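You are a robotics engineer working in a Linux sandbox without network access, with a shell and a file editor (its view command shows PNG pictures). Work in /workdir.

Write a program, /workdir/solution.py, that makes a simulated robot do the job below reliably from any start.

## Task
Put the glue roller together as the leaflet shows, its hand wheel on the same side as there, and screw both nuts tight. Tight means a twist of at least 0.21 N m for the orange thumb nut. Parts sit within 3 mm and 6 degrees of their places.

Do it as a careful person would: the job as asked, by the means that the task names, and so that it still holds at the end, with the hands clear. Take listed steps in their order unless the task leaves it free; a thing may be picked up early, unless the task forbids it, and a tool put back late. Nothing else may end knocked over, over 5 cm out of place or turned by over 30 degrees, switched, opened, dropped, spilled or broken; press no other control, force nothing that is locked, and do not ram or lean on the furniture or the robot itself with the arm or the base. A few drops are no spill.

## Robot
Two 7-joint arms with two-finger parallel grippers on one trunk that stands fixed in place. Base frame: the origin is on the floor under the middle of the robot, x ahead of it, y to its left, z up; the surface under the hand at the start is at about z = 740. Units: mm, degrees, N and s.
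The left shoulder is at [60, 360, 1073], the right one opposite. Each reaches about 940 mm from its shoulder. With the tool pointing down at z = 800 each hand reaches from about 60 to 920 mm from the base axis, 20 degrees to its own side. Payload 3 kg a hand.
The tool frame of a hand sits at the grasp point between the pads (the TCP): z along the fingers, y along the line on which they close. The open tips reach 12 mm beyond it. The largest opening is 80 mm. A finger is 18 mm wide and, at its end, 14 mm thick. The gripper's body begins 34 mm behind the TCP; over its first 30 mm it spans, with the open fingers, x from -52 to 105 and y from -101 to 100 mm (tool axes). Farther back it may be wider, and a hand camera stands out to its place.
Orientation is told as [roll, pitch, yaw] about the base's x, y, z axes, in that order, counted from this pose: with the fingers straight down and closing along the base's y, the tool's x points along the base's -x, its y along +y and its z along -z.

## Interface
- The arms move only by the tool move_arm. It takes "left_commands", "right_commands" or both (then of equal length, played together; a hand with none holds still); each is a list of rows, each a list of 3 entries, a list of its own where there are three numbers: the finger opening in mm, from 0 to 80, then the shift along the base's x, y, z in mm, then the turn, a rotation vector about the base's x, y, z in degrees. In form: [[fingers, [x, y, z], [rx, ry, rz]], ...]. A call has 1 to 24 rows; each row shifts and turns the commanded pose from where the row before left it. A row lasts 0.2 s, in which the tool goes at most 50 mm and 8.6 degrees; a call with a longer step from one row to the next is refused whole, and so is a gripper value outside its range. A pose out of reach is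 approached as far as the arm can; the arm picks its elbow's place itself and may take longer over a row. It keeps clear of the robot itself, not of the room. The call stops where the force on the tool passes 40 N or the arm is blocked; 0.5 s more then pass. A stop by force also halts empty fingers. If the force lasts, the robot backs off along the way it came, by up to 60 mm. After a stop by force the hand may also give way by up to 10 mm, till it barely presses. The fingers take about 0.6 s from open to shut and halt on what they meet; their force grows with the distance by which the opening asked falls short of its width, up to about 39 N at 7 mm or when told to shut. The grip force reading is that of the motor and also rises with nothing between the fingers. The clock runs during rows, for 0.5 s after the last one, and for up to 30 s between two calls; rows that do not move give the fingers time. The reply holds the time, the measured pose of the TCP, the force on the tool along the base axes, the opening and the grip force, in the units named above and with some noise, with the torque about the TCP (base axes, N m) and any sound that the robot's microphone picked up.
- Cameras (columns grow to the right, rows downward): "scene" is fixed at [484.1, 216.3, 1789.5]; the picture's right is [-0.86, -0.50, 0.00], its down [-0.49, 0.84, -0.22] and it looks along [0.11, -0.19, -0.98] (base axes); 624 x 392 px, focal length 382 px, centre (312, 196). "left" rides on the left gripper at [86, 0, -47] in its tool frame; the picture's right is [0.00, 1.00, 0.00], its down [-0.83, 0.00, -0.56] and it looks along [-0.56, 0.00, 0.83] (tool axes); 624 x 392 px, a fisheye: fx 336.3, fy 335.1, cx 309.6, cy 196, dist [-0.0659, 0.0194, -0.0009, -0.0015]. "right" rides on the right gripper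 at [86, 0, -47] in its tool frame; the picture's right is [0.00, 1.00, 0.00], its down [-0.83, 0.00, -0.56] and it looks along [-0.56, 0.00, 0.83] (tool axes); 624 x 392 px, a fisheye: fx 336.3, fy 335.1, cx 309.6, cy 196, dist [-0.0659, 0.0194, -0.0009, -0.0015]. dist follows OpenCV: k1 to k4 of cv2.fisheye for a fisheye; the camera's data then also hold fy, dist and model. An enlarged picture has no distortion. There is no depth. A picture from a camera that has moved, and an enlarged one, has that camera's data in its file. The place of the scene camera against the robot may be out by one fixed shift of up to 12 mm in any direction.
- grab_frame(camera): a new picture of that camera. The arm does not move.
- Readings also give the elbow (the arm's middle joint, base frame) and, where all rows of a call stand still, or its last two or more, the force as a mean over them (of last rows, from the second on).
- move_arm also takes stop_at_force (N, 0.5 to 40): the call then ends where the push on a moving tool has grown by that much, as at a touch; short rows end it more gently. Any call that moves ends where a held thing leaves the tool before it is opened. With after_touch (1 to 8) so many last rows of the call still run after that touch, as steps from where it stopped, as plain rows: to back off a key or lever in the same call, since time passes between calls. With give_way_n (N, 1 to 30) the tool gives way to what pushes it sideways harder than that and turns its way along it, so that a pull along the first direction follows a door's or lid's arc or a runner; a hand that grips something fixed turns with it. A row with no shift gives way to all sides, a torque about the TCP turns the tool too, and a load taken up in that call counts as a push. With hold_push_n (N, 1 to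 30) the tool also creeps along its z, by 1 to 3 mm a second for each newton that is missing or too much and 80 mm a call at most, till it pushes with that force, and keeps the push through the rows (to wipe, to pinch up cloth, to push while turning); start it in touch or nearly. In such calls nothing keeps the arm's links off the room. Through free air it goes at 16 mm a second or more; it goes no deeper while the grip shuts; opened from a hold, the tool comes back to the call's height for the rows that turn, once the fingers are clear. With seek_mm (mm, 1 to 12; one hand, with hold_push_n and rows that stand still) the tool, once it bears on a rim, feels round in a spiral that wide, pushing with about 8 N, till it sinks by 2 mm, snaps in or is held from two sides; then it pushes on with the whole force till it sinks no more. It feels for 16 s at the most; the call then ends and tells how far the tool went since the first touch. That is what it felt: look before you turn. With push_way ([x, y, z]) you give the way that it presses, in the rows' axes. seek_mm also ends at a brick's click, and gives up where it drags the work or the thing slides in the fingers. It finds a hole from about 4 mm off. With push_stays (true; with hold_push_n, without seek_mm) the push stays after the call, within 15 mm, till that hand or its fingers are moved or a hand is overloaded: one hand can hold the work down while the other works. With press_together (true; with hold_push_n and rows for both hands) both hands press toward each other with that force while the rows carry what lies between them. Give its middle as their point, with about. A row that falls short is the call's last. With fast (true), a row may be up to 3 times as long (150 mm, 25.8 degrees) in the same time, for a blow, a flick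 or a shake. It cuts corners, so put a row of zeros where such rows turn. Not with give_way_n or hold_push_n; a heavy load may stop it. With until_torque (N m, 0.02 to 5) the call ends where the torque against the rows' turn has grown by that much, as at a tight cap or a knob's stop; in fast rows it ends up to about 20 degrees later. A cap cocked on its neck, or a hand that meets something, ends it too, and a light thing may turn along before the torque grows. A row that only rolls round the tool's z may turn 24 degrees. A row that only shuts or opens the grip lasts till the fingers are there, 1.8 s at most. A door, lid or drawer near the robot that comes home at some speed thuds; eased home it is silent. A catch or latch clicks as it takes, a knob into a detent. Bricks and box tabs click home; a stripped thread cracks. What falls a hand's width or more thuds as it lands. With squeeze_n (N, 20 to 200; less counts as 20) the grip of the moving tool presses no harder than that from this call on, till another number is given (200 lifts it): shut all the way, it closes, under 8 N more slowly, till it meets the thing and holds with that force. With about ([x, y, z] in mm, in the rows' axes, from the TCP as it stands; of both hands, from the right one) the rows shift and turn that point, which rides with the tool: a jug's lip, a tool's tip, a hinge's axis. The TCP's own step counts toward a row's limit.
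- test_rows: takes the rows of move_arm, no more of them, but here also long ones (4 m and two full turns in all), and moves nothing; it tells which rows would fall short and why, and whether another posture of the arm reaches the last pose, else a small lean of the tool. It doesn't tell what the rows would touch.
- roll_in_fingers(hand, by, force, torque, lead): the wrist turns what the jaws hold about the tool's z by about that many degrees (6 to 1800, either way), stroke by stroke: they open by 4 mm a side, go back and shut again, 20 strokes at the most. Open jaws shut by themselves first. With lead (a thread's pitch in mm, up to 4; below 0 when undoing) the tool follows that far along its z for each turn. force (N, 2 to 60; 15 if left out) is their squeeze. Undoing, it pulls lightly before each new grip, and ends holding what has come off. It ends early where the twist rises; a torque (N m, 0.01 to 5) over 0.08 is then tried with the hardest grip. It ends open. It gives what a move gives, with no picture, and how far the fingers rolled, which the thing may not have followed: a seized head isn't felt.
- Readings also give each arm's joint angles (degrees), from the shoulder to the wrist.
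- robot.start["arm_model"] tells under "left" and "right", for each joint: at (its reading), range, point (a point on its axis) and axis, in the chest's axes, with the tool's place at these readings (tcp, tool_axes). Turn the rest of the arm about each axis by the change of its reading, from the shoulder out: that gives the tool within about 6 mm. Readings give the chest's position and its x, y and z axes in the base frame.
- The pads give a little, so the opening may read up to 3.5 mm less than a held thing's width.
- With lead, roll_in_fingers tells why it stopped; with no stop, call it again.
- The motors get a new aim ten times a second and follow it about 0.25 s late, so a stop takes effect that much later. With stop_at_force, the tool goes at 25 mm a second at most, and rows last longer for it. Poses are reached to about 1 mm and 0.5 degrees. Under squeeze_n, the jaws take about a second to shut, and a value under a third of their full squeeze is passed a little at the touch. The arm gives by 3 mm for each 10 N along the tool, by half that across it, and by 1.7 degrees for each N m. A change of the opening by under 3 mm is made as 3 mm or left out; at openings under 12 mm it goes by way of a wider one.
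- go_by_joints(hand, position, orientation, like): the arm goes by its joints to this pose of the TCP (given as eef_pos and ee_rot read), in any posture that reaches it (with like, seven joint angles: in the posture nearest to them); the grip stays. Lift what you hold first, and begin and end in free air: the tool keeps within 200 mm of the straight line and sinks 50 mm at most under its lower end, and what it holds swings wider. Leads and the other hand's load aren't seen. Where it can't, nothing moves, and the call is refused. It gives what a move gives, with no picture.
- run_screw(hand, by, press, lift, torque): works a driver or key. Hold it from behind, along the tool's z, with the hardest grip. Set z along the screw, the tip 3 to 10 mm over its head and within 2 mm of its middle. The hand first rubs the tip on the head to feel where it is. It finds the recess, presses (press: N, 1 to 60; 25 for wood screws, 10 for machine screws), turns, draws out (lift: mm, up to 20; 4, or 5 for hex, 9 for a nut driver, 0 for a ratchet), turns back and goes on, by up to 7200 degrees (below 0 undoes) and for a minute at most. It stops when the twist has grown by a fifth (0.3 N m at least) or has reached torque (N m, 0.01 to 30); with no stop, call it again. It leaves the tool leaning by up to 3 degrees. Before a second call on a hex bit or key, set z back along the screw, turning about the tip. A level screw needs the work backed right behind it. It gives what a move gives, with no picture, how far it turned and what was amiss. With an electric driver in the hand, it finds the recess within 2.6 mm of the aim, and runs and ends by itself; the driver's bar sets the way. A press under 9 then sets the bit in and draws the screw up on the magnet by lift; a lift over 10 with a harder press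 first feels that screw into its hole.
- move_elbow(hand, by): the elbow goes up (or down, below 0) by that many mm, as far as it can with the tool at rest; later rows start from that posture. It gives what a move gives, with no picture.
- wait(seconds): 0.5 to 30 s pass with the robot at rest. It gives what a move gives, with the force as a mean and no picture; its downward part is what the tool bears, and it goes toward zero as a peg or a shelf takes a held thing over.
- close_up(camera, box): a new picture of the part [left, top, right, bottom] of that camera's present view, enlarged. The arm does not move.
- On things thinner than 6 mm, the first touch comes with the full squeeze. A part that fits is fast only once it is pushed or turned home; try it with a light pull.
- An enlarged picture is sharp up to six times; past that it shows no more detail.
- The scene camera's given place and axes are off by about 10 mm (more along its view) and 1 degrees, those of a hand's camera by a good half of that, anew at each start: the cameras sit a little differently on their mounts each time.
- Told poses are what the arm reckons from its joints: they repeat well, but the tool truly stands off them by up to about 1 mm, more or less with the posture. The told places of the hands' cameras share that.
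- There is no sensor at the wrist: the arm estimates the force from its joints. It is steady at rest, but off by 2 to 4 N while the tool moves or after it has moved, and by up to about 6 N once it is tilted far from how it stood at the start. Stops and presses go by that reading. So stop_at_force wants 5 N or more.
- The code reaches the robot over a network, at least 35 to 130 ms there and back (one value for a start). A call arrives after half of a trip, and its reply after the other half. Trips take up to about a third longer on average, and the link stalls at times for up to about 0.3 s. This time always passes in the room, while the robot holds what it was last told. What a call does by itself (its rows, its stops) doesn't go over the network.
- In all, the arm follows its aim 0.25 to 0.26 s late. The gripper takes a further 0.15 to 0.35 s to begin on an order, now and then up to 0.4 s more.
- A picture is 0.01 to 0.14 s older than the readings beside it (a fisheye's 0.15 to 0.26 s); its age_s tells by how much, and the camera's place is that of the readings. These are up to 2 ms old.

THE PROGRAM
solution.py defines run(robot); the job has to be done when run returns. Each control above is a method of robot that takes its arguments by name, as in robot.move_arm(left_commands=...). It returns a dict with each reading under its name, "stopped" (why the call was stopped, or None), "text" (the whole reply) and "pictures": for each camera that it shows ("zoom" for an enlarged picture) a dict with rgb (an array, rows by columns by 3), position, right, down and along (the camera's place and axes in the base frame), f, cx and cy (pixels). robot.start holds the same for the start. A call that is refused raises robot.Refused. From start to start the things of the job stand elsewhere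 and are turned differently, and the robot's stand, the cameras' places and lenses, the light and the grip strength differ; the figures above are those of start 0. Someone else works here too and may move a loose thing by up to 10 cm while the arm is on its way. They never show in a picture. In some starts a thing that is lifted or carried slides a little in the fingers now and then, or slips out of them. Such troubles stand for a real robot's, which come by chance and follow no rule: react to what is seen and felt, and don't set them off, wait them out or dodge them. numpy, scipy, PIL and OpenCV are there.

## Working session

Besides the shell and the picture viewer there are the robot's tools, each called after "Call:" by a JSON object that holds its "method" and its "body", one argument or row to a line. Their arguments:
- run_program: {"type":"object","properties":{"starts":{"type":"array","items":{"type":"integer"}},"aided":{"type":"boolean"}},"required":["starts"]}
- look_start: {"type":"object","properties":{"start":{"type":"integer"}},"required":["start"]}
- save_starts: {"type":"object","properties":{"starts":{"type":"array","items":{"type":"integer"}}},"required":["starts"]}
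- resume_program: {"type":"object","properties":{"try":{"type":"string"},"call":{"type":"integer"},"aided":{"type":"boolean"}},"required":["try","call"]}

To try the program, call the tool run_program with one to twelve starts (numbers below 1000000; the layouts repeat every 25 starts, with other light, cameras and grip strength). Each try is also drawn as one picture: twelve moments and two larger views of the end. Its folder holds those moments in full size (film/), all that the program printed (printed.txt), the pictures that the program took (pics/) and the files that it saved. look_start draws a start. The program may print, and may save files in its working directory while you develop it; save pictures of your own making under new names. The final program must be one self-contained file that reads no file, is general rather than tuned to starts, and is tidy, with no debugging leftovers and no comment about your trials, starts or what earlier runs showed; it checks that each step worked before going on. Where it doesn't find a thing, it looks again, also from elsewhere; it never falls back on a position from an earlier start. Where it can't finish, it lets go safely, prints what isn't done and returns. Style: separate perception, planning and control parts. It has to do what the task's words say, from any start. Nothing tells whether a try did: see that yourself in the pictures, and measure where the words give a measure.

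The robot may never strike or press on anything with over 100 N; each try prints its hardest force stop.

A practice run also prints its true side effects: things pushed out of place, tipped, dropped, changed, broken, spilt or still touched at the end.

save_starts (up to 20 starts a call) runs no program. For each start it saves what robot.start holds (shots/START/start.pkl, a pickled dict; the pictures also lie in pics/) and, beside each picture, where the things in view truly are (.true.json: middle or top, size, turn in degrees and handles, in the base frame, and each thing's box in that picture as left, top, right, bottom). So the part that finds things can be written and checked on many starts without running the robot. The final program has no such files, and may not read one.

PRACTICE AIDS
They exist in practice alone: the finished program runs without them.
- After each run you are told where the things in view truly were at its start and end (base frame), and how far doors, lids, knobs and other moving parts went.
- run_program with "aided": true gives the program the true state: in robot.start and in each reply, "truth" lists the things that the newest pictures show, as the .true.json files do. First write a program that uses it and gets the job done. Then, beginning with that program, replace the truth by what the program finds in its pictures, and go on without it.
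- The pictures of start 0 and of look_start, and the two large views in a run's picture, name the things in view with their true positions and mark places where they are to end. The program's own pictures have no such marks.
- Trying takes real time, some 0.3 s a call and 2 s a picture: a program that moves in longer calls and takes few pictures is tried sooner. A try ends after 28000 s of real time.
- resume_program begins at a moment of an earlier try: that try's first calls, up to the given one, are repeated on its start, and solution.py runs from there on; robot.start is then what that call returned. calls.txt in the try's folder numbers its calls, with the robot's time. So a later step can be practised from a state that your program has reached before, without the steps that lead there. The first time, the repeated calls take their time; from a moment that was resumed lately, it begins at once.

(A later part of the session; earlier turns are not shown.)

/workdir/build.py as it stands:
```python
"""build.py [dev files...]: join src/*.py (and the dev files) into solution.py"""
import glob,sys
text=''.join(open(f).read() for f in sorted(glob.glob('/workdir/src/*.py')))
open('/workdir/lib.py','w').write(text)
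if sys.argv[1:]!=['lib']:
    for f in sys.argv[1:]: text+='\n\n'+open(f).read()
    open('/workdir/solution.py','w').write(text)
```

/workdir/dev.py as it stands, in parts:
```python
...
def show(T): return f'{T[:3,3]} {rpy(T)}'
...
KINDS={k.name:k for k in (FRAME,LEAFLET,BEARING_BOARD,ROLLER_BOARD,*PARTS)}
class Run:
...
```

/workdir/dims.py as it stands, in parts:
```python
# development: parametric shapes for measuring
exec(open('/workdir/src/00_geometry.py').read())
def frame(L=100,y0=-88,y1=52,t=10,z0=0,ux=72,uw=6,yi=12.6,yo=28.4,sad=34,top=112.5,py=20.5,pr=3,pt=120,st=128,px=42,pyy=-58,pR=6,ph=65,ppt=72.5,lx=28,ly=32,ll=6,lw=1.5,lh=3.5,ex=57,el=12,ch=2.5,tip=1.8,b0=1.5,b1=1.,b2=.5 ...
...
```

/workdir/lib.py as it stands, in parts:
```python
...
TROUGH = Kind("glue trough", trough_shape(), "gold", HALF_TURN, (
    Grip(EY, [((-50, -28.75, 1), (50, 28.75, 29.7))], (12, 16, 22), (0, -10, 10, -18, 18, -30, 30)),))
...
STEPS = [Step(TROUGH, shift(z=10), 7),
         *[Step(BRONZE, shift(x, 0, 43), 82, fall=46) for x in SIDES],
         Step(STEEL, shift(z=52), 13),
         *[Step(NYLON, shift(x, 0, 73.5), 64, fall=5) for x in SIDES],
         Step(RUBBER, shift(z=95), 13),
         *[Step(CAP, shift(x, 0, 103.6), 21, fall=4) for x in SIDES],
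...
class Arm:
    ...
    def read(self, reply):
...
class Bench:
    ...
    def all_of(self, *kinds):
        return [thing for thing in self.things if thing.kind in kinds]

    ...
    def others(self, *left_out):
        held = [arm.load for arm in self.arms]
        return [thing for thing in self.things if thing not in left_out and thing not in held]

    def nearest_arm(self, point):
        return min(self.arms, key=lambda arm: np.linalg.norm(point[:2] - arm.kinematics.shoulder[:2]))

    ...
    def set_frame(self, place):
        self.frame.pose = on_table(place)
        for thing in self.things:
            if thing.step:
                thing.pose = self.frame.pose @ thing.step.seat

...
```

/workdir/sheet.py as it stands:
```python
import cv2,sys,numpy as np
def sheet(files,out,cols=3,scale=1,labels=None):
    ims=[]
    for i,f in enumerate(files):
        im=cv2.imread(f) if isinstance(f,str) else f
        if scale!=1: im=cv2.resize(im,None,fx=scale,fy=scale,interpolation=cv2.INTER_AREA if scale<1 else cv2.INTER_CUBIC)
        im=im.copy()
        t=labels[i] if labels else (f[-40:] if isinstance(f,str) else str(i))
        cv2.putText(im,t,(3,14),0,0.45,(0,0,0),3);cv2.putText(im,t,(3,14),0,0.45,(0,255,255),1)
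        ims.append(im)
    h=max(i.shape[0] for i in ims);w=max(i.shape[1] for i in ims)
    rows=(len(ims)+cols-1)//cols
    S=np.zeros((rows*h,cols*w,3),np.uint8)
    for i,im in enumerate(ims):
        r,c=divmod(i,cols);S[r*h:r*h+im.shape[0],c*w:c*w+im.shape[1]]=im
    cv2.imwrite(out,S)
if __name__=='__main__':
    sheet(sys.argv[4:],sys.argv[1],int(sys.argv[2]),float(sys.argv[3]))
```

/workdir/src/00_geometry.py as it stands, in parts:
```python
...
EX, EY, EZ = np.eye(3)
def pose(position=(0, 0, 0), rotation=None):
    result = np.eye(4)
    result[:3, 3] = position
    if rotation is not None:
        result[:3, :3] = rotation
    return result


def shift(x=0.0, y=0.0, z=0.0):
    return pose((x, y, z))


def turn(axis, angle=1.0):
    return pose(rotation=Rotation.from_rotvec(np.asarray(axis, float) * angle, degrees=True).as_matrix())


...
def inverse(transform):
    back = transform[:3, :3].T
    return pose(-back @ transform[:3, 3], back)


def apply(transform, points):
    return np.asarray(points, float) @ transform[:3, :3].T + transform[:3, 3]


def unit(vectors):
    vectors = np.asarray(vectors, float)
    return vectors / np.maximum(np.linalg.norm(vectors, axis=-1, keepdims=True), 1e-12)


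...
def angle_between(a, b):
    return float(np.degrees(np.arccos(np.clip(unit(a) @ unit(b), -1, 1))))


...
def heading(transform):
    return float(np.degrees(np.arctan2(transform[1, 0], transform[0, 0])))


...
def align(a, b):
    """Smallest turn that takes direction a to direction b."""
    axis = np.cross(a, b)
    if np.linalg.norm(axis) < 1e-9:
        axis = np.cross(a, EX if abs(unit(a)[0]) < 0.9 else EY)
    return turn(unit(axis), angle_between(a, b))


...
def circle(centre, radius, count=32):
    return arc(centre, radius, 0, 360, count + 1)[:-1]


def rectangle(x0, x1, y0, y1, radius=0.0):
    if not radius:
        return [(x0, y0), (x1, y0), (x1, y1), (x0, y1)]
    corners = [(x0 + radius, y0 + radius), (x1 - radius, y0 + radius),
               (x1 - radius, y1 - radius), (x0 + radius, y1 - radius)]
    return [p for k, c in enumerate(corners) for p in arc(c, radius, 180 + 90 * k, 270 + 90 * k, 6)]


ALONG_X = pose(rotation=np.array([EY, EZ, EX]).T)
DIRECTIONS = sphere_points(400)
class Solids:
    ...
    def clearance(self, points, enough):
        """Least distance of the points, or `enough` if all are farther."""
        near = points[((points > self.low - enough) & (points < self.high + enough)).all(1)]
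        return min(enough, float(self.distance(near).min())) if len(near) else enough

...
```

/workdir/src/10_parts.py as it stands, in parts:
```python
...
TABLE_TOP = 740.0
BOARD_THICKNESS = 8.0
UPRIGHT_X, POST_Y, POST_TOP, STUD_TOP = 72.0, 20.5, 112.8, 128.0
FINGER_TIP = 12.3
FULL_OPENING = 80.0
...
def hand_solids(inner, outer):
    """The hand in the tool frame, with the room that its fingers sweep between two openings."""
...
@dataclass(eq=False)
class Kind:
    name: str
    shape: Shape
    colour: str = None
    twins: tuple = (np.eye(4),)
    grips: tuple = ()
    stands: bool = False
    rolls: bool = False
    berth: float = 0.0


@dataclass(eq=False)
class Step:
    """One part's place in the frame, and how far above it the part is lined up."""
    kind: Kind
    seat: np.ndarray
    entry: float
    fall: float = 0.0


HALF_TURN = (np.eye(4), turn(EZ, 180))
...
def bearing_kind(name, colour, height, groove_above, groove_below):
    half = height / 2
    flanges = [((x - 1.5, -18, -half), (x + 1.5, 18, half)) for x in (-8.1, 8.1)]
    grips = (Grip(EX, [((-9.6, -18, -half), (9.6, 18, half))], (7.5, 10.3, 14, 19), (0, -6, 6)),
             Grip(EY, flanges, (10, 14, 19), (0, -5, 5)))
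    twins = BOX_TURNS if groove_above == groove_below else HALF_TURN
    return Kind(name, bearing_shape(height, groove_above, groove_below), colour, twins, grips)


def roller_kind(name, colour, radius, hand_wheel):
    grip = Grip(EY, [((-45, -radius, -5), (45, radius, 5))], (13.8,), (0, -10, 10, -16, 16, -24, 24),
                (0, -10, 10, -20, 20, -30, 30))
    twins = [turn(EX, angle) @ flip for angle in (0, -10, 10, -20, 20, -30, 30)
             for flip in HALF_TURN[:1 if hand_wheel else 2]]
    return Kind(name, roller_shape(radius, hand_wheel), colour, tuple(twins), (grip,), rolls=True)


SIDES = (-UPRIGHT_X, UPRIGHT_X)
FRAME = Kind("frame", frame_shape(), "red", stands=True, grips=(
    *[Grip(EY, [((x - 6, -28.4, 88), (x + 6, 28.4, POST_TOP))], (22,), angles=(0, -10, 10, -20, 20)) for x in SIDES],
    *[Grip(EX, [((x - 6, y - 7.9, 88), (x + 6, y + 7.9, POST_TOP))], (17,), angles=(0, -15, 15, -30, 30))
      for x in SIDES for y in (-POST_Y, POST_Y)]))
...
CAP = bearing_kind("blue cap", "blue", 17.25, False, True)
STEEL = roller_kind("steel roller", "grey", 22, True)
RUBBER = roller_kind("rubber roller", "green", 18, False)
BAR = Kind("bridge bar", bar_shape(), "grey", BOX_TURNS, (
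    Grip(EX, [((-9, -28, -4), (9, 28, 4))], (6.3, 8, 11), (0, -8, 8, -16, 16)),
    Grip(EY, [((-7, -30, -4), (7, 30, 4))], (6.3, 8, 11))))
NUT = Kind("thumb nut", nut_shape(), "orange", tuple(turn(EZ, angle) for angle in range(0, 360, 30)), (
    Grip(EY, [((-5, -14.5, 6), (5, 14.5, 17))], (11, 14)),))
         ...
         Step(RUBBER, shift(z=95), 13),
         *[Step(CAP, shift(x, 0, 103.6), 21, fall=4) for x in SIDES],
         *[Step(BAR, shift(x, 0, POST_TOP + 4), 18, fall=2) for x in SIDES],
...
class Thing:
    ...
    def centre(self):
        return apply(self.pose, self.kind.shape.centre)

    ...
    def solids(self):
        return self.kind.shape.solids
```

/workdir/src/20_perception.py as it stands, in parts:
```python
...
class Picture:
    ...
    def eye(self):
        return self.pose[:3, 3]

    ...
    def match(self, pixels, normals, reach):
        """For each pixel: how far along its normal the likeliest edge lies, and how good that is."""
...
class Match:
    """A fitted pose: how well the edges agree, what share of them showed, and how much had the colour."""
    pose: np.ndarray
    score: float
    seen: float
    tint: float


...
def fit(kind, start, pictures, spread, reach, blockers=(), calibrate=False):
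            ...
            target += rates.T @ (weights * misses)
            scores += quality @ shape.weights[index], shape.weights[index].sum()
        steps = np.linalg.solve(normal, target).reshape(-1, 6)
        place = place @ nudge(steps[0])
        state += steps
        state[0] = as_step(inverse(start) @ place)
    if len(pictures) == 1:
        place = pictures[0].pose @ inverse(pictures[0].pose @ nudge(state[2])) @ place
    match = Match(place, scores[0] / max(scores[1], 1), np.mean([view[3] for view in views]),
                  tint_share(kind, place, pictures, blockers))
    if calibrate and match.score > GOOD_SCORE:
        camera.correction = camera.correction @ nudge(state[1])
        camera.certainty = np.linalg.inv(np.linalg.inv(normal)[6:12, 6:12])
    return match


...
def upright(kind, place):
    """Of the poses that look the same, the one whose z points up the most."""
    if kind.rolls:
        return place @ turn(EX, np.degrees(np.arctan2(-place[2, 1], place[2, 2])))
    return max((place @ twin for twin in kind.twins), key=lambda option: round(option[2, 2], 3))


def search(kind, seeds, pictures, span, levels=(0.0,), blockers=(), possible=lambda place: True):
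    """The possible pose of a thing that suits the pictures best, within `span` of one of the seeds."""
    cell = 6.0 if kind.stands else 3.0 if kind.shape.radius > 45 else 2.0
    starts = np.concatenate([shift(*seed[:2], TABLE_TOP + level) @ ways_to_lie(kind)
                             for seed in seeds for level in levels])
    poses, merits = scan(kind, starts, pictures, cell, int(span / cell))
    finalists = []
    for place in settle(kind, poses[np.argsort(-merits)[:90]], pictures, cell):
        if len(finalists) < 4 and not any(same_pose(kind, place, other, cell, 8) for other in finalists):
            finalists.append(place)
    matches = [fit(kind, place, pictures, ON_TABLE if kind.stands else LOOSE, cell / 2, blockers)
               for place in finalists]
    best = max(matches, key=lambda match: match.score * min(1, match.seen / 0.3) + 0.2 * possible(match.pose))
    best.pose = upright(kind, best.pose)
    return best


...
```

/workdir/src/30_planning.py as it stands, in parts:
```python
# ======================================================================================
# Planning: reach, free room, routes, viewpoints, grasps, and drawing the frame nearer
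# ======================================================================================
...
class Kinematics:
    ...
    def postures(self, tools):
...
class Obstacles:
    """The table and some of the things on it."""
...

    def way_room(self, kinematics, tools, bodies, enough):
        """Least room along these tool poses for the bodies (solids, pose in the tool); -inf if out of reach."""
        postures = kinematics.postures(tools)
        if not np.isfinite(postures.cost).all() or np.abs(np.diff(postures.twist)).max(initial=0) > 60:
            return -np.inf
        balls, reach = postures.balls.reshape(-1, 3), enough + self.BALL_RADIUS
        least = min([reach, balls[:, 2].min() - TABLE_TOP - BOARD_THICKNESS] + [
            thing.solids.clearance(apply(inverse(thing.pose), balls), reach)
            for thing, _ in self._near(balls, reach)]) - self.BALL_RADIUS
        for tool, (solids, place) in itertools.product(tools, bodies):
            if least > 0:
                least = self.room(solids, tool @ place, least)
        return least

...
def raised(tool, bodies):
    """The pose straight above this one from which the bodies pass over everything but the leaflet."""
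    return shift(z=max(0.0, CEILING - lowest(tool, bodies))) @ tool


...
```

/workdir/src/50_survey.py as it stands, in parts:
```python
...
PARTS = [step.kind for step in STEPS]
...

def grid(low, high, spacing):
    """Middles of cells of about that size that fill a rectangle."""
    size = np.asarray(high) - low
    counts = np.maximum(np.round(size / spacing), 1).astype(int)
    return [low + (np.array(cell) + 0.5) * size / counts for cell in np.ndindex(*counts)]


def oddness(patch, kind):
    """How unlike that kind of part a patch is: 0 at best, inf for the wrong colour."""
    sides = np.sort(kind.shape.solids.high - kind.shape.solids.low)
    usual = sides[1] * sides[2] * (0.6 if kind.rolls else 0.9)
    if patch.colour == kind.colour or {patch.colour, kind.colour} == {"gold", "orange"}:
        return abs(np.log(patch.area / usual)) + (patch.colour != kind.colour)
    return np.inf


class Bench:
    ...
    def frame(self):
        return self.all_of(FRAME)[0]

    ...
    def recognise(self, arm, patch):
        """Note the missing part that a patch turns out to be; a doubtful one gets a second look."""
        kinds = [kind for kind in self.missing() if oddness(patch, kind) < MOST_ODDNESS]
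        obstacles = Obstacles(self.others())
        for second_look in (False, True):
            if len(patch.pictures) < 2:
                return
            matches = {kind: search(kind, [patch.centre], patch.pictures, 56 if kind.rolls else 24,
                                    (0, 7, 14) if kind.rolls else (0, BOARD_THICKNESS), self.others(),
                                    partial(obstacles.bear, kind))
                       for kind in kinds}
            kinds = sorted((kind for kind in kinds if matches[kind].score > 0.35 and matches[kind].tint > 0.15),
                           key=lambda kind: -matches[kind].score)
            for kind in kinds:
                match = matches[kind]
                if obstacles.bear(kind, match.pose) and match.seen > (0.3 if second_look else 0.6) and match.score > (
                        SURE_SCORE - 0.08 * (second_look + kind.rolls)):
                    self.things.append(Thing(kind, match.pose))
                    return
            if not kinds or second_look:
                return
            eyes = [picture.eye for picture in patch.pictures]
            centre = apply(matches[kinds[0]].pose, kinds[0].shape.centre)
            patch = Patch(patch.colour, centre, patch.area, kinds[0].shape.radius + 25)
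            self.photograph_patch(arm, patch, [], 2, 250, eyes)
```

View /workdir/tmp/a.png

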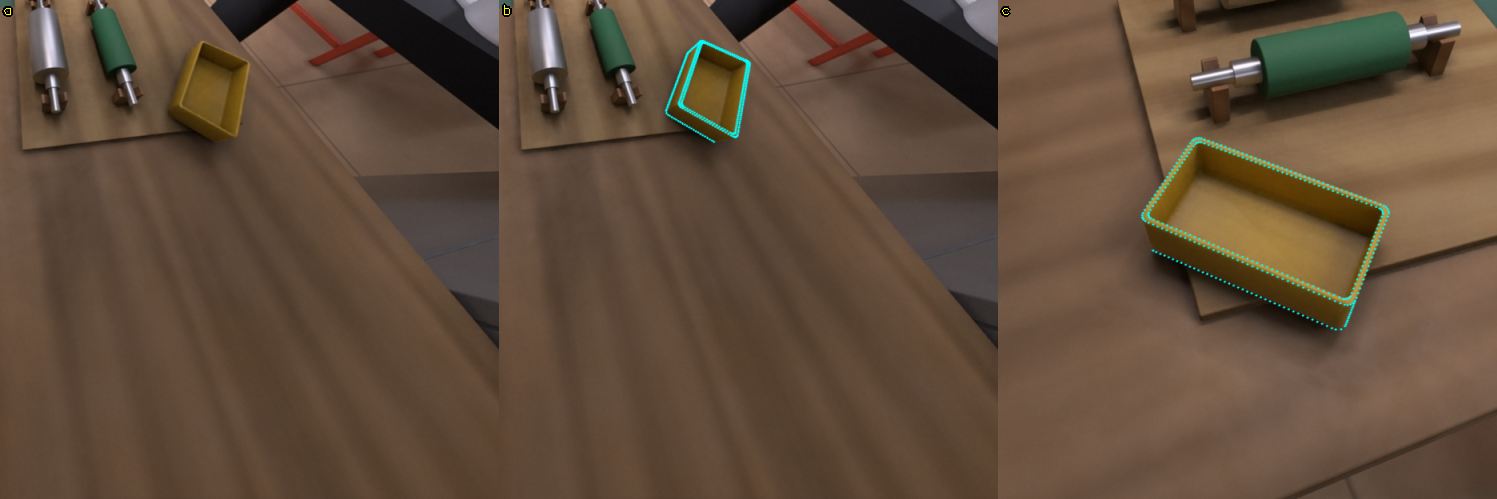

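```bash
cd /workdir && cat > ed.py <<'EOF'
def sub(f,a,b,n=1):
    f='/workdir/'+f
    s=open(f).read(); assert s.count(a)>=1,(f,a[:60]); assert n==0 or s.count(a)==1,('many',f,a[:60]); open(f,'w').write(s.replace(a,b))
def cut(f,a,b,new):
    """replace from the start of a up to (not including) b"""
    f='/workdir/'+f
    s=open(f).read(); assert s.count(a)==1,(f,a[:60],s.count(a)); i=s.index(a); j=s.index(b,i+len(a)) if b else len(s); open(f,'w').write(s[:i]+new+s[j:])
EOF
python3 - <<'EOF'
from ed import *
P='src/20_perception.py'
sub(P,'''    """A fitted pose: how well the edges agree, what share of them showed, and how much had the colour."""
    pose: np.ndarray
    score: float
    seen: float
    tint: float
''','''    """A fitted pose: how well its edges agree, their length and share in view, and how much had the colour."""
    pose: np.ndarray
    score: float
    length: float
    seen: float
    tint: float

    @property
    def evidence(self):
        return (self.score - 0.3) * self.length
''')
sub(P,'Match(place, scores[0] / max(scores[1], 1), np.mean','Match(place, scores[0] / max(scores[1], 1), scores[1], np.mean')
sub(P,'''key=lambda match: match.score * min(1, match.seen / 0.3) + 0.2 * possible(match.pose))''','''key=lambda match: match.evidence * (1 + possible(match.pose)))''')
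K='src/10_parts.py'
sub(K,'''    berth: float = 0.0
''','''    berth: float = 0.0
    weight: float = 0.5
    balance: float = 0.0
''')
sub(K,'''class Kind:
''','''class Kind:
    """A sort of thing. twins are the turns that leave it the same; its weight (N) acts at x = balance."""
''')
sub(K,'def roller_kind(name, colour, radius, hand_wheel):','def roller_kind(name, colour, radius, hand_wheel, weight):')
sub(K,'tuple(twins), (grip,), rolls=True)','tuple(twins), (grip,), rolls=True,\n                weight=weight, balance=8.0 * hand_wheel)')
sub(K,'"grey", 22, True)','"grey", 22, True, 12.0)')
sub(K,'"green", 18, False)','"green", 18, False, 3.0)')
sub(K,'21, fall=4)','21, fall=10)')
sub(K,'"""One part\'s place in the frame, and how far above it the part is lined up."""','"""One part\'s seat in the frame, how far above it the part is lined up, and how far it may slide home."""')
sub('src/30_planning.py','# Planning: reach, free room, routes, viewpoints, grasps, and drawing the frame nearer','# Planning: reach, free room, routes and viewpoints')
EOF
cat > src/32_grasps.py <<'EOF'


# ======================================================================================
# Planning: a grasp that suits both the place where a part lies and the place where it goes
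# ======================================================================================
PAD = np.array([(x, 0, z) for x in np.arange(-8.5, 9) for z in np.arange(-4.5, FINGER_TIP)])
HOVER = 40.0
LEAST_ROOM, AMPLE_ROOM = 1.2, 5.0
NEAR_EDGE = 545.0


@dataclass(eq=False)
class Grasp:
    """The tool's pose in the part's frame, the part's width there, and a cost for how unsure the hold is."""
    tool: np.ndarray
    width: float
    cost: float = 0.0


@dataclass(eq=False)
class Site:
    """The poses that a part has or may get, their costs, and what the hand has to allow for there."""
    poses: np.ndarray
    obstacles: Obstacles
    spares: tuple
    costs: np.ndarray = 0.0
    falls: tuple = (0.0,)
    most_lean: float = 65.0


@dataclass(eq=False)
class Stance:
    """How the hand takes a part or lets it go: the part's resting pose, and the fingers' opening."""
    cost: float
    tool: np.ndarray
    rest: np.ndarray
    opening: float
    fall: float


@dataclass(eq=False)
class Transfer:
    cost: float
    arm: "Arm"
    grasp: Grasp
    take: Stance
    leave: Stance


@lru_cache(maxsize=None)
def grasps_of(kind):
    flips = (1,) if any(np.allclose(twin, HALF_TURN[1]) for twin in kind.twins) else (1, -1)
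    grasps = []
    for grip in kind.grips:
        boxes = np.array(grip.boxes, float)
        low, high = boxes[:, 0].min(0), boxes[:, 1].max(0)
        width = (high - low) @ grip.axis
        hand = hand_solids(width + 4, width + 4)
        for angle, offset, bite, flip in itertools.product(grip.angles, grip.offsets, grip.bites, flips):
            along, across = apply(turn(grip.axis, angle), -EZ), flip * grip.axis
            through = (low + high) / 2 + offset * np.cross(grip.axis, along)
            slanted = np.abs(along) > 1e-6
            entry = ((np.where(along > 0, low, high) - through)[slanted] / along[slanted]).max()
            tool = pose(through + (entry + bite - FINGER_TIP) * along,
                        np.array([np.cross(across, along), across, along]).T)
            pad = apply(tool, PAD)
            within = (pad[:, None] >= boxes[:, 0]) & (pad[:, None] <= boxes[:, 1]) | (grip.axis > 0)
            contact = pad[within.all(2).any(1)]
            if len(contact) >= 50 and hand.clearance(apply(inverse(tool), kind.shape.solids.cloud), 2) > 1:
                lever = np.cross(contact.mean(0) - kind.balance * EX, EZ) @ grip.axis
                grasps.append(Grasp(tool, width, 150 / len(contact) + (kind.weight * lever / 60) ** 2
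                                    + abs(offset) / 40))
    return grasps


def backed_off(tool, by):
    """The pose that far back, on the steepest line that runs along the pads."""
    across = tool[:3, 1]
    return pose(by * unit(EZ - across[2] * across)) @ tool


def rough_costs(arm, site, grasps):
    """For each grasp and each of a site's poses: what the arm's posture and the hand's lean cost."""
    tools = site.poses[None] @ np.array([grasp.tool for grasp in grasps])[:, None]
    leans = np.degrees(np.arccos(np.clip(-tools[..., 2, 2], -1, 1)))
    costs, able = np.full(leans.shape, np.inf), leans < site.most_lean
    heights = tools[able][:, 2] @ np.insert(hand_solids(0, 0).corners, 3, 1, axis=1).T
    able[able] = heights.min(1, initial=np.inf) > TABLE_TOP
    costs[able] = arm.kinematics.postures(tools[able]).cost + (leans[able] / 30) ** 2
    return costs + site.costs


def best_stance(arm, site, grasp, rough, bound=np.inf):
    """The cheapest way, under the bound, for the hand to come to or leave a site with this grasp."""
    def hand(spare):
        return hand_solids(round(grasp.width), round(min(grasp.width + spare, FULL_OPENING)))

    extras = sorted((fall / 12 + 8 / spare, fall, spare) for fall in site.falls for spare in site.spares)
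    best = None
    for k in np.argsort(rough)[:14]:
        lowest_tool = site.poses[k] @ grasp.tool
        if rough[k] + extras[0][0] >= bound or site.obstacles.room(
                hand(min(site.spares)), shift(z=max(site.falls)) @ lowest_tool, 2) < LEAST_ROOM:
            continue
        for extra, fall, spare in extras:
            if rough[k] + extra < bound:
                tool, bodies = shift(z=fall) @ lowest_tool, [(hand(spare), np.eye(4))]
                way = [tool, backed_off(tool, 12), backed_off(tool, HOVER), raised(backed_off(tool, HOVER), bodies)]
                room = site.obstacles.way_room(arm.kinematics, way, bodies, AMPLE_ROOM)
                cost = rough[k] + extra + 4 / room - 4 / AMPLE_ROOM if room >= LEAST_ROOM else np.inf
                if cost < bound:
                    best, bound = Stance(cost, tool, site.poses[k], min(grasp.width + spare, FULL_OPENING), fall), cost
    return best


def plan_leaving(arm, grasp, target):
    return best_stance(arm, target, grasp, rough_costs(arm, target, [grasp])[0])


def plan_transfer(arms, kind, source, target):
    """The best arm and grasp to take a part from one site to another, or None."""
    grasps, options = grasps_of(kind), []
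    for arm in arms:
        here, there = rough_costs(arm, source, grasps), rough_costs(arm, target, grasps)
        options += [(grasp.cost + a.min() + b.min(), arm, grasp, a, b) for grasp, a, b in zip(grasps, here, there)]
    best, bound = None, np.inf
    for floor, arm, grasp, here, there in sorted(options, key=lambda option: option[0]):
        if floor + 1 >= bound:
            break
        take = best_stance(arm, source, grasp, here, bound - grasp.cost - there.min())
        leave = take and best_stance(arm, target, grasp, there, bound - grasp.cost - take.cost)
        if leave:
            best = Transfer(grasp.cost + take.cost + leave.cost, arm, grasp, take, leave)
            bound = 0.95 * best.cost
    return best


def lying_site(thing, others):
    return Site(thing.pose @ np.array(thing.kind.twins), Obstacles(others), (18, 12, 7))


def seat_site(step, frame, others):
    return Site(frame.pose @ step.seat @ np.array(step.kind.twins), Obstacles(others), (10, 6),
                falls=tuple(np.unique(np.linspace(0, step.fall, 7))), most_lean=4.0 if step.kind is NUT else 50.0)


class Relief:
    """The table from above: how high things stand on it."""
    CELL, LOW, HIGH = 2.0, np.array([400.0, -700.0]), np.array([1200.0, 700.0])

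    def __init__(self, things):
        self.heights = np.zeros(((self.HIGH - self.LOW) / self.CELL).astype(int), np.float32)
        bodies = [apply(thing.pose, body) for thing in things for body in thing.solids.bodies]
        for body in sorted(bodies, key=lambda body: body[:, 2].max()):
            outline = cv2.convexHull(np.stack(self.cells(body)[::-1], -1))
            cv2.fillConvexPoly(self.heights, outline, float(body[:, 2].max() - TABLE_TOP))
        self.heights[:int((NEAR_EDGE - self.LOW[0]) / self.CELL)] = -1

    def cells(self, points):
        index = np.clip(np.round((points[..., :2] - self.LOW) / self.CELL), 0, np.array(self.heights.shape) - 1)
        return tuple(np.moveaxis(index.astype(np.int32), -1, 0))

    def margins(self, free):
        """For each cell, the distance to the nearest one that is not free."""
        return self.CELL * cv2.distanceTransform(free.astype(np.uint8), cv2.DIST_L2, 5)


def resting_site(thing, others, shoulder):
    """Free, level spots on which to set a part down, the right way up if it can be, in reach of that shoulder."""
    shape, relief = thing.kind.shape, Relief(others)
    spots = np.array(grid((NEAR_EDGE, -500), (860, 500), 12))
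    cells, levels, costs = relief.cells(spots), np.zeros(len(spots)), np.full(len(spots), np.inf)
    for level in (0, BOARD_THICKNESS):
        spare = relief.margins(np.abs(relief.heights - level) < 0.5)[cells] - 0.8 * shape.radius
        levels[spare > 0], costs[spare > 0] = level, 8 / spare[spare > 0]
    for height, wanted in ((12, 45), (60, 110)):
        costs += 3 * np.maximum(1 - (relief.margins(relief.heights < height)[cells] - shape.radius) / wanted, 0)
    costs += np.maximum(np.linalg.norm(spots - shoulder[:2], axis=1) - 720, 0) / 12
    chosen = []
    for k in np.argsort(costs)[:np.isfinite(costs).sum()]:
        if len(chosen) < 8 and all(np.linalg.norm(spots[k] - spots[other]) > 55 for other in chosen):
            chosen.append(k)
    size, overturned = shape.solids.high - shape.solids.low, upright(thing.kind, thing.pose)[2, 2] < -0.1
    ups = [EZ] + [up for up in (EX, -EX, EY, -EY) if overturned and np.abs(up) @ size < 60]
    poses, extras = [], []
    for k, up, yaw in itertools.product(chosen, ups, range(0, 360, 30)):
        rest = turn(EZ, yaw) @ align(up, EZ) @ pose(-shape.centre)
        poses.append(shift(*spots[k], TABLE_TOP + levels[k] + np.abs(up) @ size / 2) @ rest)
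        extras.append(costs[k] + 8 * (1 - up[2]))
    return Site(np.array(poses).reshape(-1, 4, 4), Obstacles(others), (10, 6), np.array(extras), (0.0, 3.0))
EOF
cat > src/34_drag.py <<'EOF'


# ======================================================================================
# Planning: sliding the frame to where both hands can work on it from straight above
# ======================================================================================
EASY_REACH, FULL_REACH = 750.0, 815.0
FRAME_PIVOT, FRAME_GYRATION = np.array([0.0, -15.0]), 100.0
FRAME_RIM = np.array([point for a, b in itertools.pairwise(2 * rectangle(-100, 100, -88, 52))
                      for point in np.linspace(a, b, 20, endpoint=False)][:80])
STUDS = np.array([(x, y) for x in SIDES for y in (-POST_Y, POST_Y)])
PULL_STEP, PULL_STEPS = 10.0, 20


def flat(place):
    return np.array([place[0, 3], place[1, 3], heading(place)])


def unflat(state):
    return shift(*state[:2], TABLE_TOP) @ turn(EZ, state[2])


def spots_of(states, points):
    """Where points of the frame lie for each of its states (x, y, heading)."""
    turned = np.exp(1j * np.radians(states[..., 2:])) * (points[:, 0] + 1j * points[:, 1])
    return states[..., None, :2] + np.stack([turned.real, turned.imag], -1)


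def pulled(states, handle, moves):
    """The frame's states after a point of it has made short moves; it swings round that point as friction wants."""
    at, pivot = np.moveaxis(spots_of(states, np.array([handle, FRAME_PIVOT])), -2, 0)
    lever = at - pivot
    swing = (lever[..., 0] * moves[..., 1] - lever[..., 1] * moves[..., 0]) / (
        FRAME_GYRATION ** 2 + (lever ** 2).sum(-1))
    after = states + np.degrees(swing)[..., None] * EZ
    after[..., :2] += at + moves - spots_of(after, handle[None])[..., 0, :]
    return after


class Dragging:
    """Looks for a few straight pulls that bring the frame within easy reach without touching anything."""

    def __init__(self, frame, others, fine_arm, heavy_arm):
        self.frame, self.arms = frame, (fine_arm, heavy_arm)
        self.others = [thing for thing in others if not thing.step]
        self.all_others = others
        self.relief = Relief(self.others)
        self.margins = self.relief.margins(self.relief.heights == 0)
        self.loose = np.array([thing.centre[:2] for thing in self.others if thing.kind.grips]).reshape(-1, 2)

    def shortfall(self, states):
        """By how much the studs or the middle lie beyond easy reach."""
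        spans = [np.linalg.norm(spots_of(states, points) - arm.kinematics.shoulder[:2], axis=-1).max(-1)
                 for arm, points in zip(self.arms, (STUDS, np.zeros((1, 2))))]
        return np.maximum(np.array(spans) - EASY_REACH, 0).sum(0)

    def awkwardness(self, states):
        gaps = np.linalg.norm(spots_of(states, STUDS)[..., None, :] - self.loose, axis=-1).min(-2)
        return self.shortfall(states) + (np.maximum(135 - gaps, 0) ** 2).sum(-1) / 150

    def margin(self, states):
        return self.margins[self.relief.cells(spots_of(states, FRAME_RIM))].min(-1)

    def pulls(self, states, handle):
        """The states along pulls in every direction from each state, and whether each can be reached."""
        moves = np.array(circle((0, 0), PULL_STEP, 24))
        now, wanted = np.repeat(states[:, None], len(moves), 1), np.minimum(self.margin(states), 10)[:, None]
        tracks, able = [now], [np.ones(now.shape[:2], bool)]
        for count in range(PULL_STEPS):
            now = pulled(now, handle, moves)
            tracks.append(now)
            able.append(able[-1] & (self.margin(now) >= np.minimum(wanted + 0.4 * count, 10 + 0.4 * count)))
        tracks = np.stack(tracks, 2)
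        at = spots_of(tracks, handle[None])[..., 0, :]
        reached = [np.logical_and.accumulate(np.linalg.norm(at - arm.kinematics.shoulder[:2], axis=-1) < FULL_REACH, 2)
                   for arm in self.arms]
        return tracks, np.stack(able, 2) & np.any(reached, 0)

    def first_pulls(self):
        """Pulls (handle, states on the way) that begin the best series of pulls, best first."""
        states, costs, firsts, results = flat(self.frame.pose)[None], np.zeros(1), [None], []
        present = self.awkwardness(states)[0]
        for _ in range(4):
            options = []
            for handle in np.array([(x, 0.0) for x in SIDES]):
                tracks, able = self.pulls(states, handle)
                spent = costs[:, None, None] + 4 + 0.15 * np.arange(PULL_STEPS + 1) + np.zeros(able.shape)
                totals = spent + self.awkwardness(tracks)
                options += [(totals[k], spent[k], tracks[k], firsts[k[0]] or (handle, tracks[k[:2]][:k[2] + 1]))
                            for k in map(tuple, np.argwhere(able)) if k[2] > 1 and k[2] % 2 == 0]
            kept = {}
            for option in sorted(options, key=lambda option: option[0]):
                if len(kept) < 150:
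                    kept.setdefault(tuple(np.round(option[2] / (20, 20, 10))), option)
            if not kept:
                break
            totals, costs, states, firsts = zip(*kept.values())
            costs, states = np.array(costs), np.array(states)
            results += [(total, first) for total, first in zip(totals, firsts) if total < present]
        return list({id(first): first for _, first in sorted(results, key=lambda result: result[0])}.values())

    def plan(self):
        """The arm, its grasp and stance, and the frame's poses for the next pull; None if no pull helps."""
        site = lying_site(self.frame, self.all_others + [Thing(BARE_FRAME, self.frame.pose)])
        for handle, states in self.first_pulls()[:40]:
            poses, options = [unflat(state) for state in states], []
            grasps = [grasp for grasp in grasps_of(FRAME) if grasp.tool[0, 3] * handle[0] > 0]
            for arm in self.arms:
                for grasp, rough in zip(grasps, rough_costs(arm, site, grasps)):
                    stance = best_stance(arm, site, grasp, rough)
                    way = [place @ grasp.tool for place in poses]
                    if stance and Obstacles(self.others).way_room(
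                            arm.kinematics, way[::2], [(hand_solids(FULL_OPENING, FULL_OPENING), np.eye(4))], 9) > 8:
                        strain = arm.kinematics.postures(way).cost.max()
                        options.append((grasp.cost + stance.cost + strain, arm, grasp, stance))
            if options:
                return (*min(options, key=lambda option: option[0])[1:], poses)
        return None
EOF
python3 - <<'EOF'
from ed import *
cut('src/50_survey.py','def grid(','def oddness','')
sub('src/00_geometry.py','ALONG_X = pose(','''def grid(low, high, spacing):
    """Middles of cells of about that size that fill a rectangle."""
    size = np.asarray(high) - low
    counts = np.maximum(np.round(size / spacing), 1).astype(int)
    return [low + (np.array(cell) + 0.5) * size / counts for cell in np.ndindex(*counts)]


ALONG_X = pose(''')
EOF
ls runs; ls shots/0; head -c 600 runs/010_start5/printed.txt
```

```text
002_start1
004_start5
005_start5
006_start5
007_start5
008_start5
009_start5
010_start5
011_start0
011_start10
011_start23
012_start23
013_start10
013_start23
pics
start.pkl
[1 2s r0]    TEXT right joints allow a turn about the tool's z of: [150.0, -230.0]
[2 4s r1]    TEXT left joints allow a turn about the tool's z of: [240.0, -80.0]
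[3 4s r2]   search frame p[0] 0.80 seen 1.00 tint 0.87 [754.59 -21.49 734.98] [  -0.57    0.08 -114.05] 
[3 4s r3]   search leaflet p[0] 0.69 seen 0.96 tint 0.87 [863.78  17.39 735.26] [ -0.14  -0.14 -90.15] 
[4 7s r3]    TEXT left joints allow a turn about the tool's z of: [240.0, -110.0]
[5 7s r4]   search frame p[1] 0.77 seen 1.00 tint 0.90 [753.53 -20.77 737.14] [  -0.51    0.39 -114.1 ] 
[6 11s r5]    TEXT left joints allow a t
```

```bash
cd /workdir && python3 - <<'EOF'
from ed import *
sub('src/34_drag.py','self.all_others + [Thing(BARE_FRAME, self.frame.pose)]','self.all_others')
EOF
python3 build.py lib; cat > offline.py <<'EOF'
from dev import *
class Fake:
    def __init__(s,n): s.start=pickle.load(open(f'/workdir/shots/{n%25}/start.pkl','rb'))
def bench_of(name):
    r=Run(name);b=Bench(Fake(r.start));b.things=[Thing(KINDS[n],T) for n,T,k in r.log.get('first',r.log['things'])]
    for t in b.things:
        if t.kind is TROUGH and t.pose[2,2]<0: t.pose=t.pose@shift(z=29.7)@turn(EX,180)
    return b
def gs(t):
    g=t.grasp;ang=angle_between(g.tool[:3,2],-EZ)
    return f'{t.arm.side[0]} cost {t.cost:.1f} (g{g.cost:.1f} t{t.take.cost:.1f} l{t.leave.cost:.1f}) w{g.width:.0f} ang {ang:.0f} tcp {g.tool[:3,3].round(0)} lean {angle_between(t.take.tool[:3,2],-EZ):.0f}/{angle_between(t.leave.tool[:3,2],-EZ):.0f} open {t.take.opening-g.width:.0f}/{t.leave.opening-g.width:.0f} fall {t.leave.fall:.0f}'
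def play(b,verbose=True):
    say=print if verbose else lambda *a:None
    left,right=b.arms;out=[]
    for _ in range(5):
        t0=time.time();d=Dragging(b.frame,b.others(b.frame),right,left);s=flat(b.frame.pose)
        say('frame',s,'short',d.shortfall(s).round(),'awk',d.awkwardness(s).round(),'margin',d.margin(s).round())
        p=d.plan()
        if not p: break
        say('  pull',p[0].side,p[1].tool[:3,3],len(p[3])*10-10,f'{time.time()-t0:.1f}s');b.set_frame(p[3][-1]);out.append(f'pull{len(p[3])*10-10}')
    out.append(f'short {d.shortfall(s):.0f} awk {d.awkwardness(s):.0f}')
    for step in STEPS:
        for leg in range(4):
            t0=time.time();loose=[t for t in b.all_of(step.kind) if not t.step]
            plans=[(plan_transfer(b.arms,step.kind,lying_site(t,b.others(t)),seat_site(step,b.frame,b.others(t))),t) for t in loose]
            plans=[p for p in plans if p[0]]
            if plans:
                p,t=min(plans,key=lambda p:p[0].cost);say(step.kind.name[:8],t.centre.round(),gs(p),f'{time.time()-t0:.1f}s');t.step=step;t.pose=p.leave.rest
                if p.cost>9: out.append(f'{step.kind.name[:4]} {p.cost:.0f}')
                break
            t=loose[0];p=plan_transfer(b.arms,step.kind,lying_site(t,b.others(t)),resting_site(t,b.others(t),b.nearest_arm(t.centre).kinematics.shoulder))
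            if not p: say('!!! NO PLAN',step.kind.name,show(t.pose));out.append('NO '+step.kind.name);t.step=step;t.pose=b.frame.pose@step.seat;break
            say(' stage',step.kind.name[:8],t.centre.round(),gs(p),show(p.leave.rest),f'{time.time()-t0:.1f}s');t.pose=p.leave.rest;out.append('stage '+step.kind.name[:5])
    return out
if __name__=='__main__':
    print({k.name:len(grasps_of(k)) for k in KINDS.values() if k.grips})
    for a in sys.argv[1:]: print(a,play(bench_of(a),len(sys.argv)<4))
EOF
time ./py offline.py 013_start10 013_start23
```

```text
{'frame': 60, 'glue trough': 605, 'bronze bearing': 528, 'steel roller': 81, 'nylon bearing': 694, 'rubber roller': 46, 'blue cap': 516, 'bridge bar': 534, 'thumb nut': 72, 'feed table': 1045}
frame [766.36 -39.19 -93.42] short 140.0 awk 153.0 margin 23.0
  pull left [-72.  -20.5 108.1] 120 1.9s
frame [688.48   0.14 -62.06] short 1.0 awk 2.0 margin 22.0
glue tro [620. 349. 761.] l cost 2.0 (g0.5 t0.6 l1.0) w58 ang 10 tcp [-2.  0. 26.] lean 10/10 open 18/10 fall 0 0.1s
bronze b [ 685. -250.  756.] r cost 5.8 (g1.0 t0.5 l4.3) w19 ang 0 tcp [ 0. -6. 11.] lean 0/0 open 18/10 fall 38 1.0s
!!! NO PLAN bronze bearing [ 567.35 -344.87  751.68] [ -0.07 -31.67  13.19]
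steel ro [804. 251. 778.] l cost 5.9 (g3.4 t0.6 l2.0) w44 ang 10 tcp [-1.  0.  4.] lean 10/10 open 18/10 fall 0 0.3s
nylon be [ 780. -248.  770.] r cost 2.4 (g0.6 t0.4 l1.3) w19 ang 0 tcp [ 0. -6. 15.] lean 0/0 open 18/10 fall 2 0.9s
 stage nylon be [859. -62. 762.] r cost 6.5 (g2.9 t2.3 l1.4) w36 ang 20 tcp [-10.   0.  14.] lean 20/20 open 18/10 fall 0 [ 684.33 -493.98  761.5 ] [ 0.  0. 90.] 0.3s
nylon be [ 684. -494.  762.] r cost 2.3 (g0.7 t0.5 l1.1) w19 ang 0 tcp [ 0.  6. 20.] lean 0/0 open 18/10 fall 0 0.5s
rubber r [718. 269. 771.] l cost 2.0 (g0.8 t0.4 l0.8) w36 ang 0 tcp [0. 0. 4.] lean 0/0 open 18/10 fall 0 0.0s
blue cap [ 880. -355.  749.] r cost 4.9 (g1.3 t1.3 l2.3) w19 ang 10 tcp [ 0.  8. 13.] lean 10/10 open 18/10 fall 10 0.4s
!!! NO PLAN blue cap [ 859.18 -248.68  749.5 ] [ 53.48 -89.85 130.22]
!!! NO PLAN bridge bar [ 731.04 -322.98  751.43] [   0.39   -0.08 -123.3 ]
!!! NO PLAN bridge bar [ 714.73 -384.56  750.88] [  0.44   0.43 -90.05]
thumb nu [ 621. -332.  756.] r cost 3.2 (g1.4 t1.0 l0.8) w29 ang 0 tcp [ 0.  0. 18.] lean 0/0 open 18/10 fall 0 0.1s
 stage thumb nu [ 598. -424.  751.] r cost 6.2 (g1.4 t3.1 l1.6) w29 ang 20 tcp [ 2.  0. 18.] lean 28/20 open 12/10 fall 3 [ 744.9 -301.2  748. ] [ 0.  0. 90.] 0.2s
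thumb nu [ 745. -301.  756.] r cost 2.6 (g1.4 t0.4 l0.8) w29 ang 0 tcp [ 0.  0. 18.] lean 0/0 open 18/10 fall 0 0.0s
feed tab [ 621. -229.  759.] r cost 2.4 (g0.7 t0.8 l0.9) w12 ang 0 tcp [-27.   0.  24.] lean 0/0 open 18/10 fall 1 0.6s
013_start10 ['pull120', 'short 1 awk 2', 'NO bronze bearing', 'stage nylon', 'NO blue cap', 'NO bridge bar', 'NO bridge bar', 'stage thumb']
frame [791.54 -10.47 -78.34] short 171.0 awk 215.0 margin 0.0
  pull left [-72.  -20.5 108.1] 120 1.6s
frame [706.1    7.39 -46.99] short 33.0 awk 40.0 margin 8.0
  pull right [ 72.  -20.5 108.1] 40 1.4s
frame [681.56  -4.74 -57.18] short 0.0 awk 5.0 margin 12.0
glue tro [611. 222. 764.] l cost 2.6 (g0.8 t0.9 l0.9) w58 ang 0 tcp [-10.   0.  26.] lean 0/0 open 18/10 fall 0 0.3s
bronze b [ 712. -318.  756.] r cost 5.9 (g1.0 t0.4 l4.4) w19 ang 0 tcp [ 0. -6. 11.] lean 0/0 open 18/10 fall 38 3.0s
bronze b [ 756. -422.  753.] r cost 6.5 (g0.8 t1.1 l4.6) w19 ang 10 tcp [ 0.  2. 11.] lean 15/10 open 12/10 fall 38 1.1s
steel ro [861. 276. 768.] l cost 6.0 (g3.4 t0.6 l2.0) w44 ang 10 tcp [-1.  0.  4.] lean 8/10 open 18/10 fall 0 0.2s
nylon be [ 887. -365.  762.] r cost 3.5 (g0.8 t1.4 l1.3) w19 ang 170 tcp [  0. -10. -20.] lean 10/10 open 18/10 fall 0 0.3s
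 stage nylon be [ 810. -133.  755.] r cost 9.7 (g2.4 t2.4 l4.9) w36 ang 60 tcp [12.  0.  7.] lean 16/60 open 18/10 fall 0 [ 623.75 -493.98  761.5 ] [   0.    0. -150.] 0.2s
nylon be [ 624. -494.  762.] r cost 2.4 (g0.6 t0.6 l1.3) w19 ang 170 tcp [  0.  -3. -20.] lean 10/10 open 18/10 fall 0 0.6s
rubber r [706. 258. 772.] l cost 2.0 (g0.8 t0.4 l0.8) w36 ang 0 tcp [0. 0. 4.] lean 0/0 open 18/10 fall 0 0.0s
blue cap [ 833. -249.  756.] r cost 4.2 (g1.3 t0.6 l2.3) w19 ang 10 tcp [ 0.  8. 13.] lean 10/10 open 18/10 fall 10 0.8s
blue cap [ 869. -312.  748.] r cost 4.4 (g1.3 t0.8 l2.3) w19 ang 10 tcp [ 0.  8. 13.] lean 10/10 open 18/10 fall 10 0.3s
bridge b [ 680. -374.  752.] r cost 5.3 (g1.4 t2.6 l1.3) w18 ang 0 tcp [ 0.  0. 10.] lean 0/0 open 18/10 fall 2 1.1s
bridge b [ 756. -259.  752.] r cost 6.0 (g1.8 t3.0 l1.2) w60 ang 0 tcp [ 0.  0. 10.] lean 1/0 open 18/10 fall 2 0.3s
thumb nu [ 586. -328.  756.] r cost 3.6 (g1.4 t1.4 l0.8) w29 ang 0 tcp [ 0.  0. 18.] lean 0/0 open 18/10 fall 0 0.1s
thumb nu [ 556. -413.  748.] r cost 4.1 (g1.4 t2.0 l0.8) w29 ang 0 tcp [ 0.  0. 18.] lean 0/0 open 18/10 fall 0 0.0s
feed tab [ 628. -197.  760.] r cost 2.4 (g0.7 t0.8 l0.9) w12 ang 0 tcp [-27.   0.  24.] lean 0/0 open 18/10 fall 1 0.1s
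013_start23 ['pull120', 'pull40', 'short 0 awk 5', 'stage nylon']
real	0m24.122s
user	0m22.567s
sys	0m0.661s
```

```bash
cd /workdir && python3 - <<'EOF'
from ed import *
sub('src/30_planning.py','''    def way_room(self''','''    def rested(self, kind, place):
        """A fitted pose put right: level if it nearly is, and just touching what it lies on."""
        axis = np.abs(place[2, :3]).argmax()
        up = place[:3, axis] * np.sign(place[2, axis])
        if angle_between(up, EZ) < 2.5 and not kind.rolls:
            centre = apply(place, kind.shape.centre)
            place = pose(centre) @ align(up, EZ) @ pose(-centre) @ place
        return shift(z=-np.clip(self.room(kind.shape.solids, place, 5), -2, 2)) @ place

    def way_room(self''')
sub('src/50_survey.py','Thing(kind, match.pose))\n                    return','Thing(kind, obstacles.rested(kind, match.pose)))\n                    return')
sub('src/32_grasps.py','len(contact) >= 50','len(contact) >= 30')
sub('src/10_parts.py','(10, 14, 19), (0, -5, 5)))','(7.5, 10, 12, 14, 19), (0, -5, 5, -9, 9)))')
sub('src/10_parts.py','4))], (6.3, 8, 11), (0, -8','4))], (5.3, 6.3, 8, 11), (0, -8')
sub('src/10_parts.py','4))], (6.3, 8, 11))))','4))], (5.3, 6.3, 8, 11))))')
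sub('offline.py','''    return b
''','''    for t in b.all_of(*PARTS): t.pose=Obstacles(b.others(t)).rested(t.kind,t.pose)
    return b
''')
EOF
python3 build.py lib; time ./py offline.py 013_start10 | grep -v "^frame\|pull" | cut -c1-200;  ./py offline.py 011_start0 010_start5 013_start23
```

```text
{'frame': 60, 'glue trough': 605, 'bronze bearing': 1178, 'steel roller': 81, 'nylon bearing': 1278, 'rubber roller': 46, 'blue cap': 1170, 'bridge bar': 762, 'thumb nut': 72, 'feed table': 1073}
glue tro [620. 349. 763.] l cost 2.0 (g0.5 t0.6 l1.0) w58 ang 10 tcp [-1.  0. 20.] lean 10/10 open 18/10 fall 0 0.1s
bronze b [ 685. -250.  757.] r cost 5.8 (g1.0 t0.5 l4.3) w19 ang 0 tcp [ 0. -6. 11.] lean 0/0 open 18/10 fall 38 2.6s
 stage bronze b [ 567. -345.  753.] r cost 7.3 (g4.0 t0.6 l2.8) w36 ang 40 tcp [ 9.  0. 11.] lean 8/40 open 18/10 fall 0 [ 696.44 -493.98  749.  ] [ 0.  0. 90.] 0.8s
bronze b [ 696. -494.  749.] r cost 6.1 (g1.0 t0.4 l4.6) w19 ang 0 tcp [ 0. -6. 11.] lean 0/0 open 18/10 fall 38 1.8s
steel ro [804. 251. 779.] l cost 5.9 (g3.4 t0.6 l2.0) w44 ang 10 tcp [-1.  0.  4.] lean 10/10 open 18/10 fall 0 0.3s
nylon be [ 780. -248.  770.] r cost 2.4 (g0.6 t0.4 l1.3) w19 ang 0 tcp [ 0. -6. 15.] lean 0/0 open 18/10 fall 2 1.4s
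 stage nylon be [859. -62. 762.] r cost 6.5 (g2.9 t2.2 l1.4) w36 ang 20 tcp [-10.   0.  14.] lean 20/20 open 18/10 fall 0 [ 684.33 -493.98  761.5 ] [ 0.  0. 90.] 0.7s
nylon be [ 684. -494.  762.] r cost 2.3 (g0.7 t0.5 l1.1) w19 ang 0 tcp [ 0.  6. 20.] lean 0/0 open 18/10 fall 0 0.6s
rubber r [718. 269. 772.] l cost 2.0 (g0.8 t0.4 l0.8) w36 ang 0 tcp [0. 0. 4.] lean 0/0 open 18/10 fall 0 0.0s
blue cap [ 880. -355.  749.] r cost 4.9 (g1.3 t1.3 l2.3) w19 ang 10 tcp [ 0.  8. 13.] lean 10/10 open 18/10 fall 10 0.4s
!!! NO PLAN blue cap [ 859.18 -248.68  749.6 ] [-176.3  -90.     0. ]
bridge b [ 731. -323.  752.] r cost 3.8 (g1.7 t1.1 l1.1) w18 ang 0 tcp [ 0.  0. 11.] lean 0/0 open 18/10 fall 2 2.4s
bridge b [ 715. -385.  752.] r cost 3.8 (g1.7 t1.1 l1.1) w18 ang 0 tcp [ 0.  0. 11.] lean 0/0 open 18/10 fall 2 1.0s
thumb nu [ 621. -332.  756.] r cost 3.2 (g1.4 t1.0 l0.8) w29 ang 0 tcp [ 0.  0. 18.] lean 0/0 open 18/10 fall 0 0.1s
 stage thumb nu [ 598. -424.  752.] r cost 5.4 (g1.4 t2.4 l1.6) w29 ang 20 tcp [ 2.  0. 18.] lean 28/20 open 18/10 fall 3 [ 744.9 -301.2  748. ] [ 0.  0. 90.] 0.2s
thumb nu [ 745. -301.  756.] r cost 2.6 (g1.4 t0.4 l0.8) w29 ang 0 tcp [ 0.  0. 18.] lean 0/0 open 18/10 fall 0 0.1s
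feed tab [ 621. -229.  760.] r cost 2.3 (g0.7 t0.7 l0.9) w12 ang 0 tcp [-27.   0.  24.] lean 0/0 open 18/10 fall 1 0.4s
{'frame': 60, 'glue trough': 605, 'bronze bearing': 1178, 'steel roller': 81, 'nylon bearing': 1278, 'rubber roller': 46, 'blue cap': 1170, 'bridge bar': 762, 'thumb nut': 72, 'feed table': 1073}
011_start0 ['pull60', 'pull40', 'pull20', 'short 3 awk 4', 'stage nylon', 'stage blue ', 'NO bridge bar']
010_start5 ['pull120', 'short 0 awk 1', 'NO nylon bearing']
013_start23 ['pull120', 'pull40', 'short 0 awk 5', 'stage nylon']/workdir/offline.py:33: UserWarning: Gimbal lock detected. Setting third angle to zero since it is not possible to uniquely determine all angles.
  if not p: say('!!! NO PLAN',step.kind.name,show(t.pose));out.append('NO '+step.kind.name);t.step=step;t.pose=b.frame.pose@step.seat;break

real	0m21.755s
user	0m20.522s
sys	0m0.760s
```

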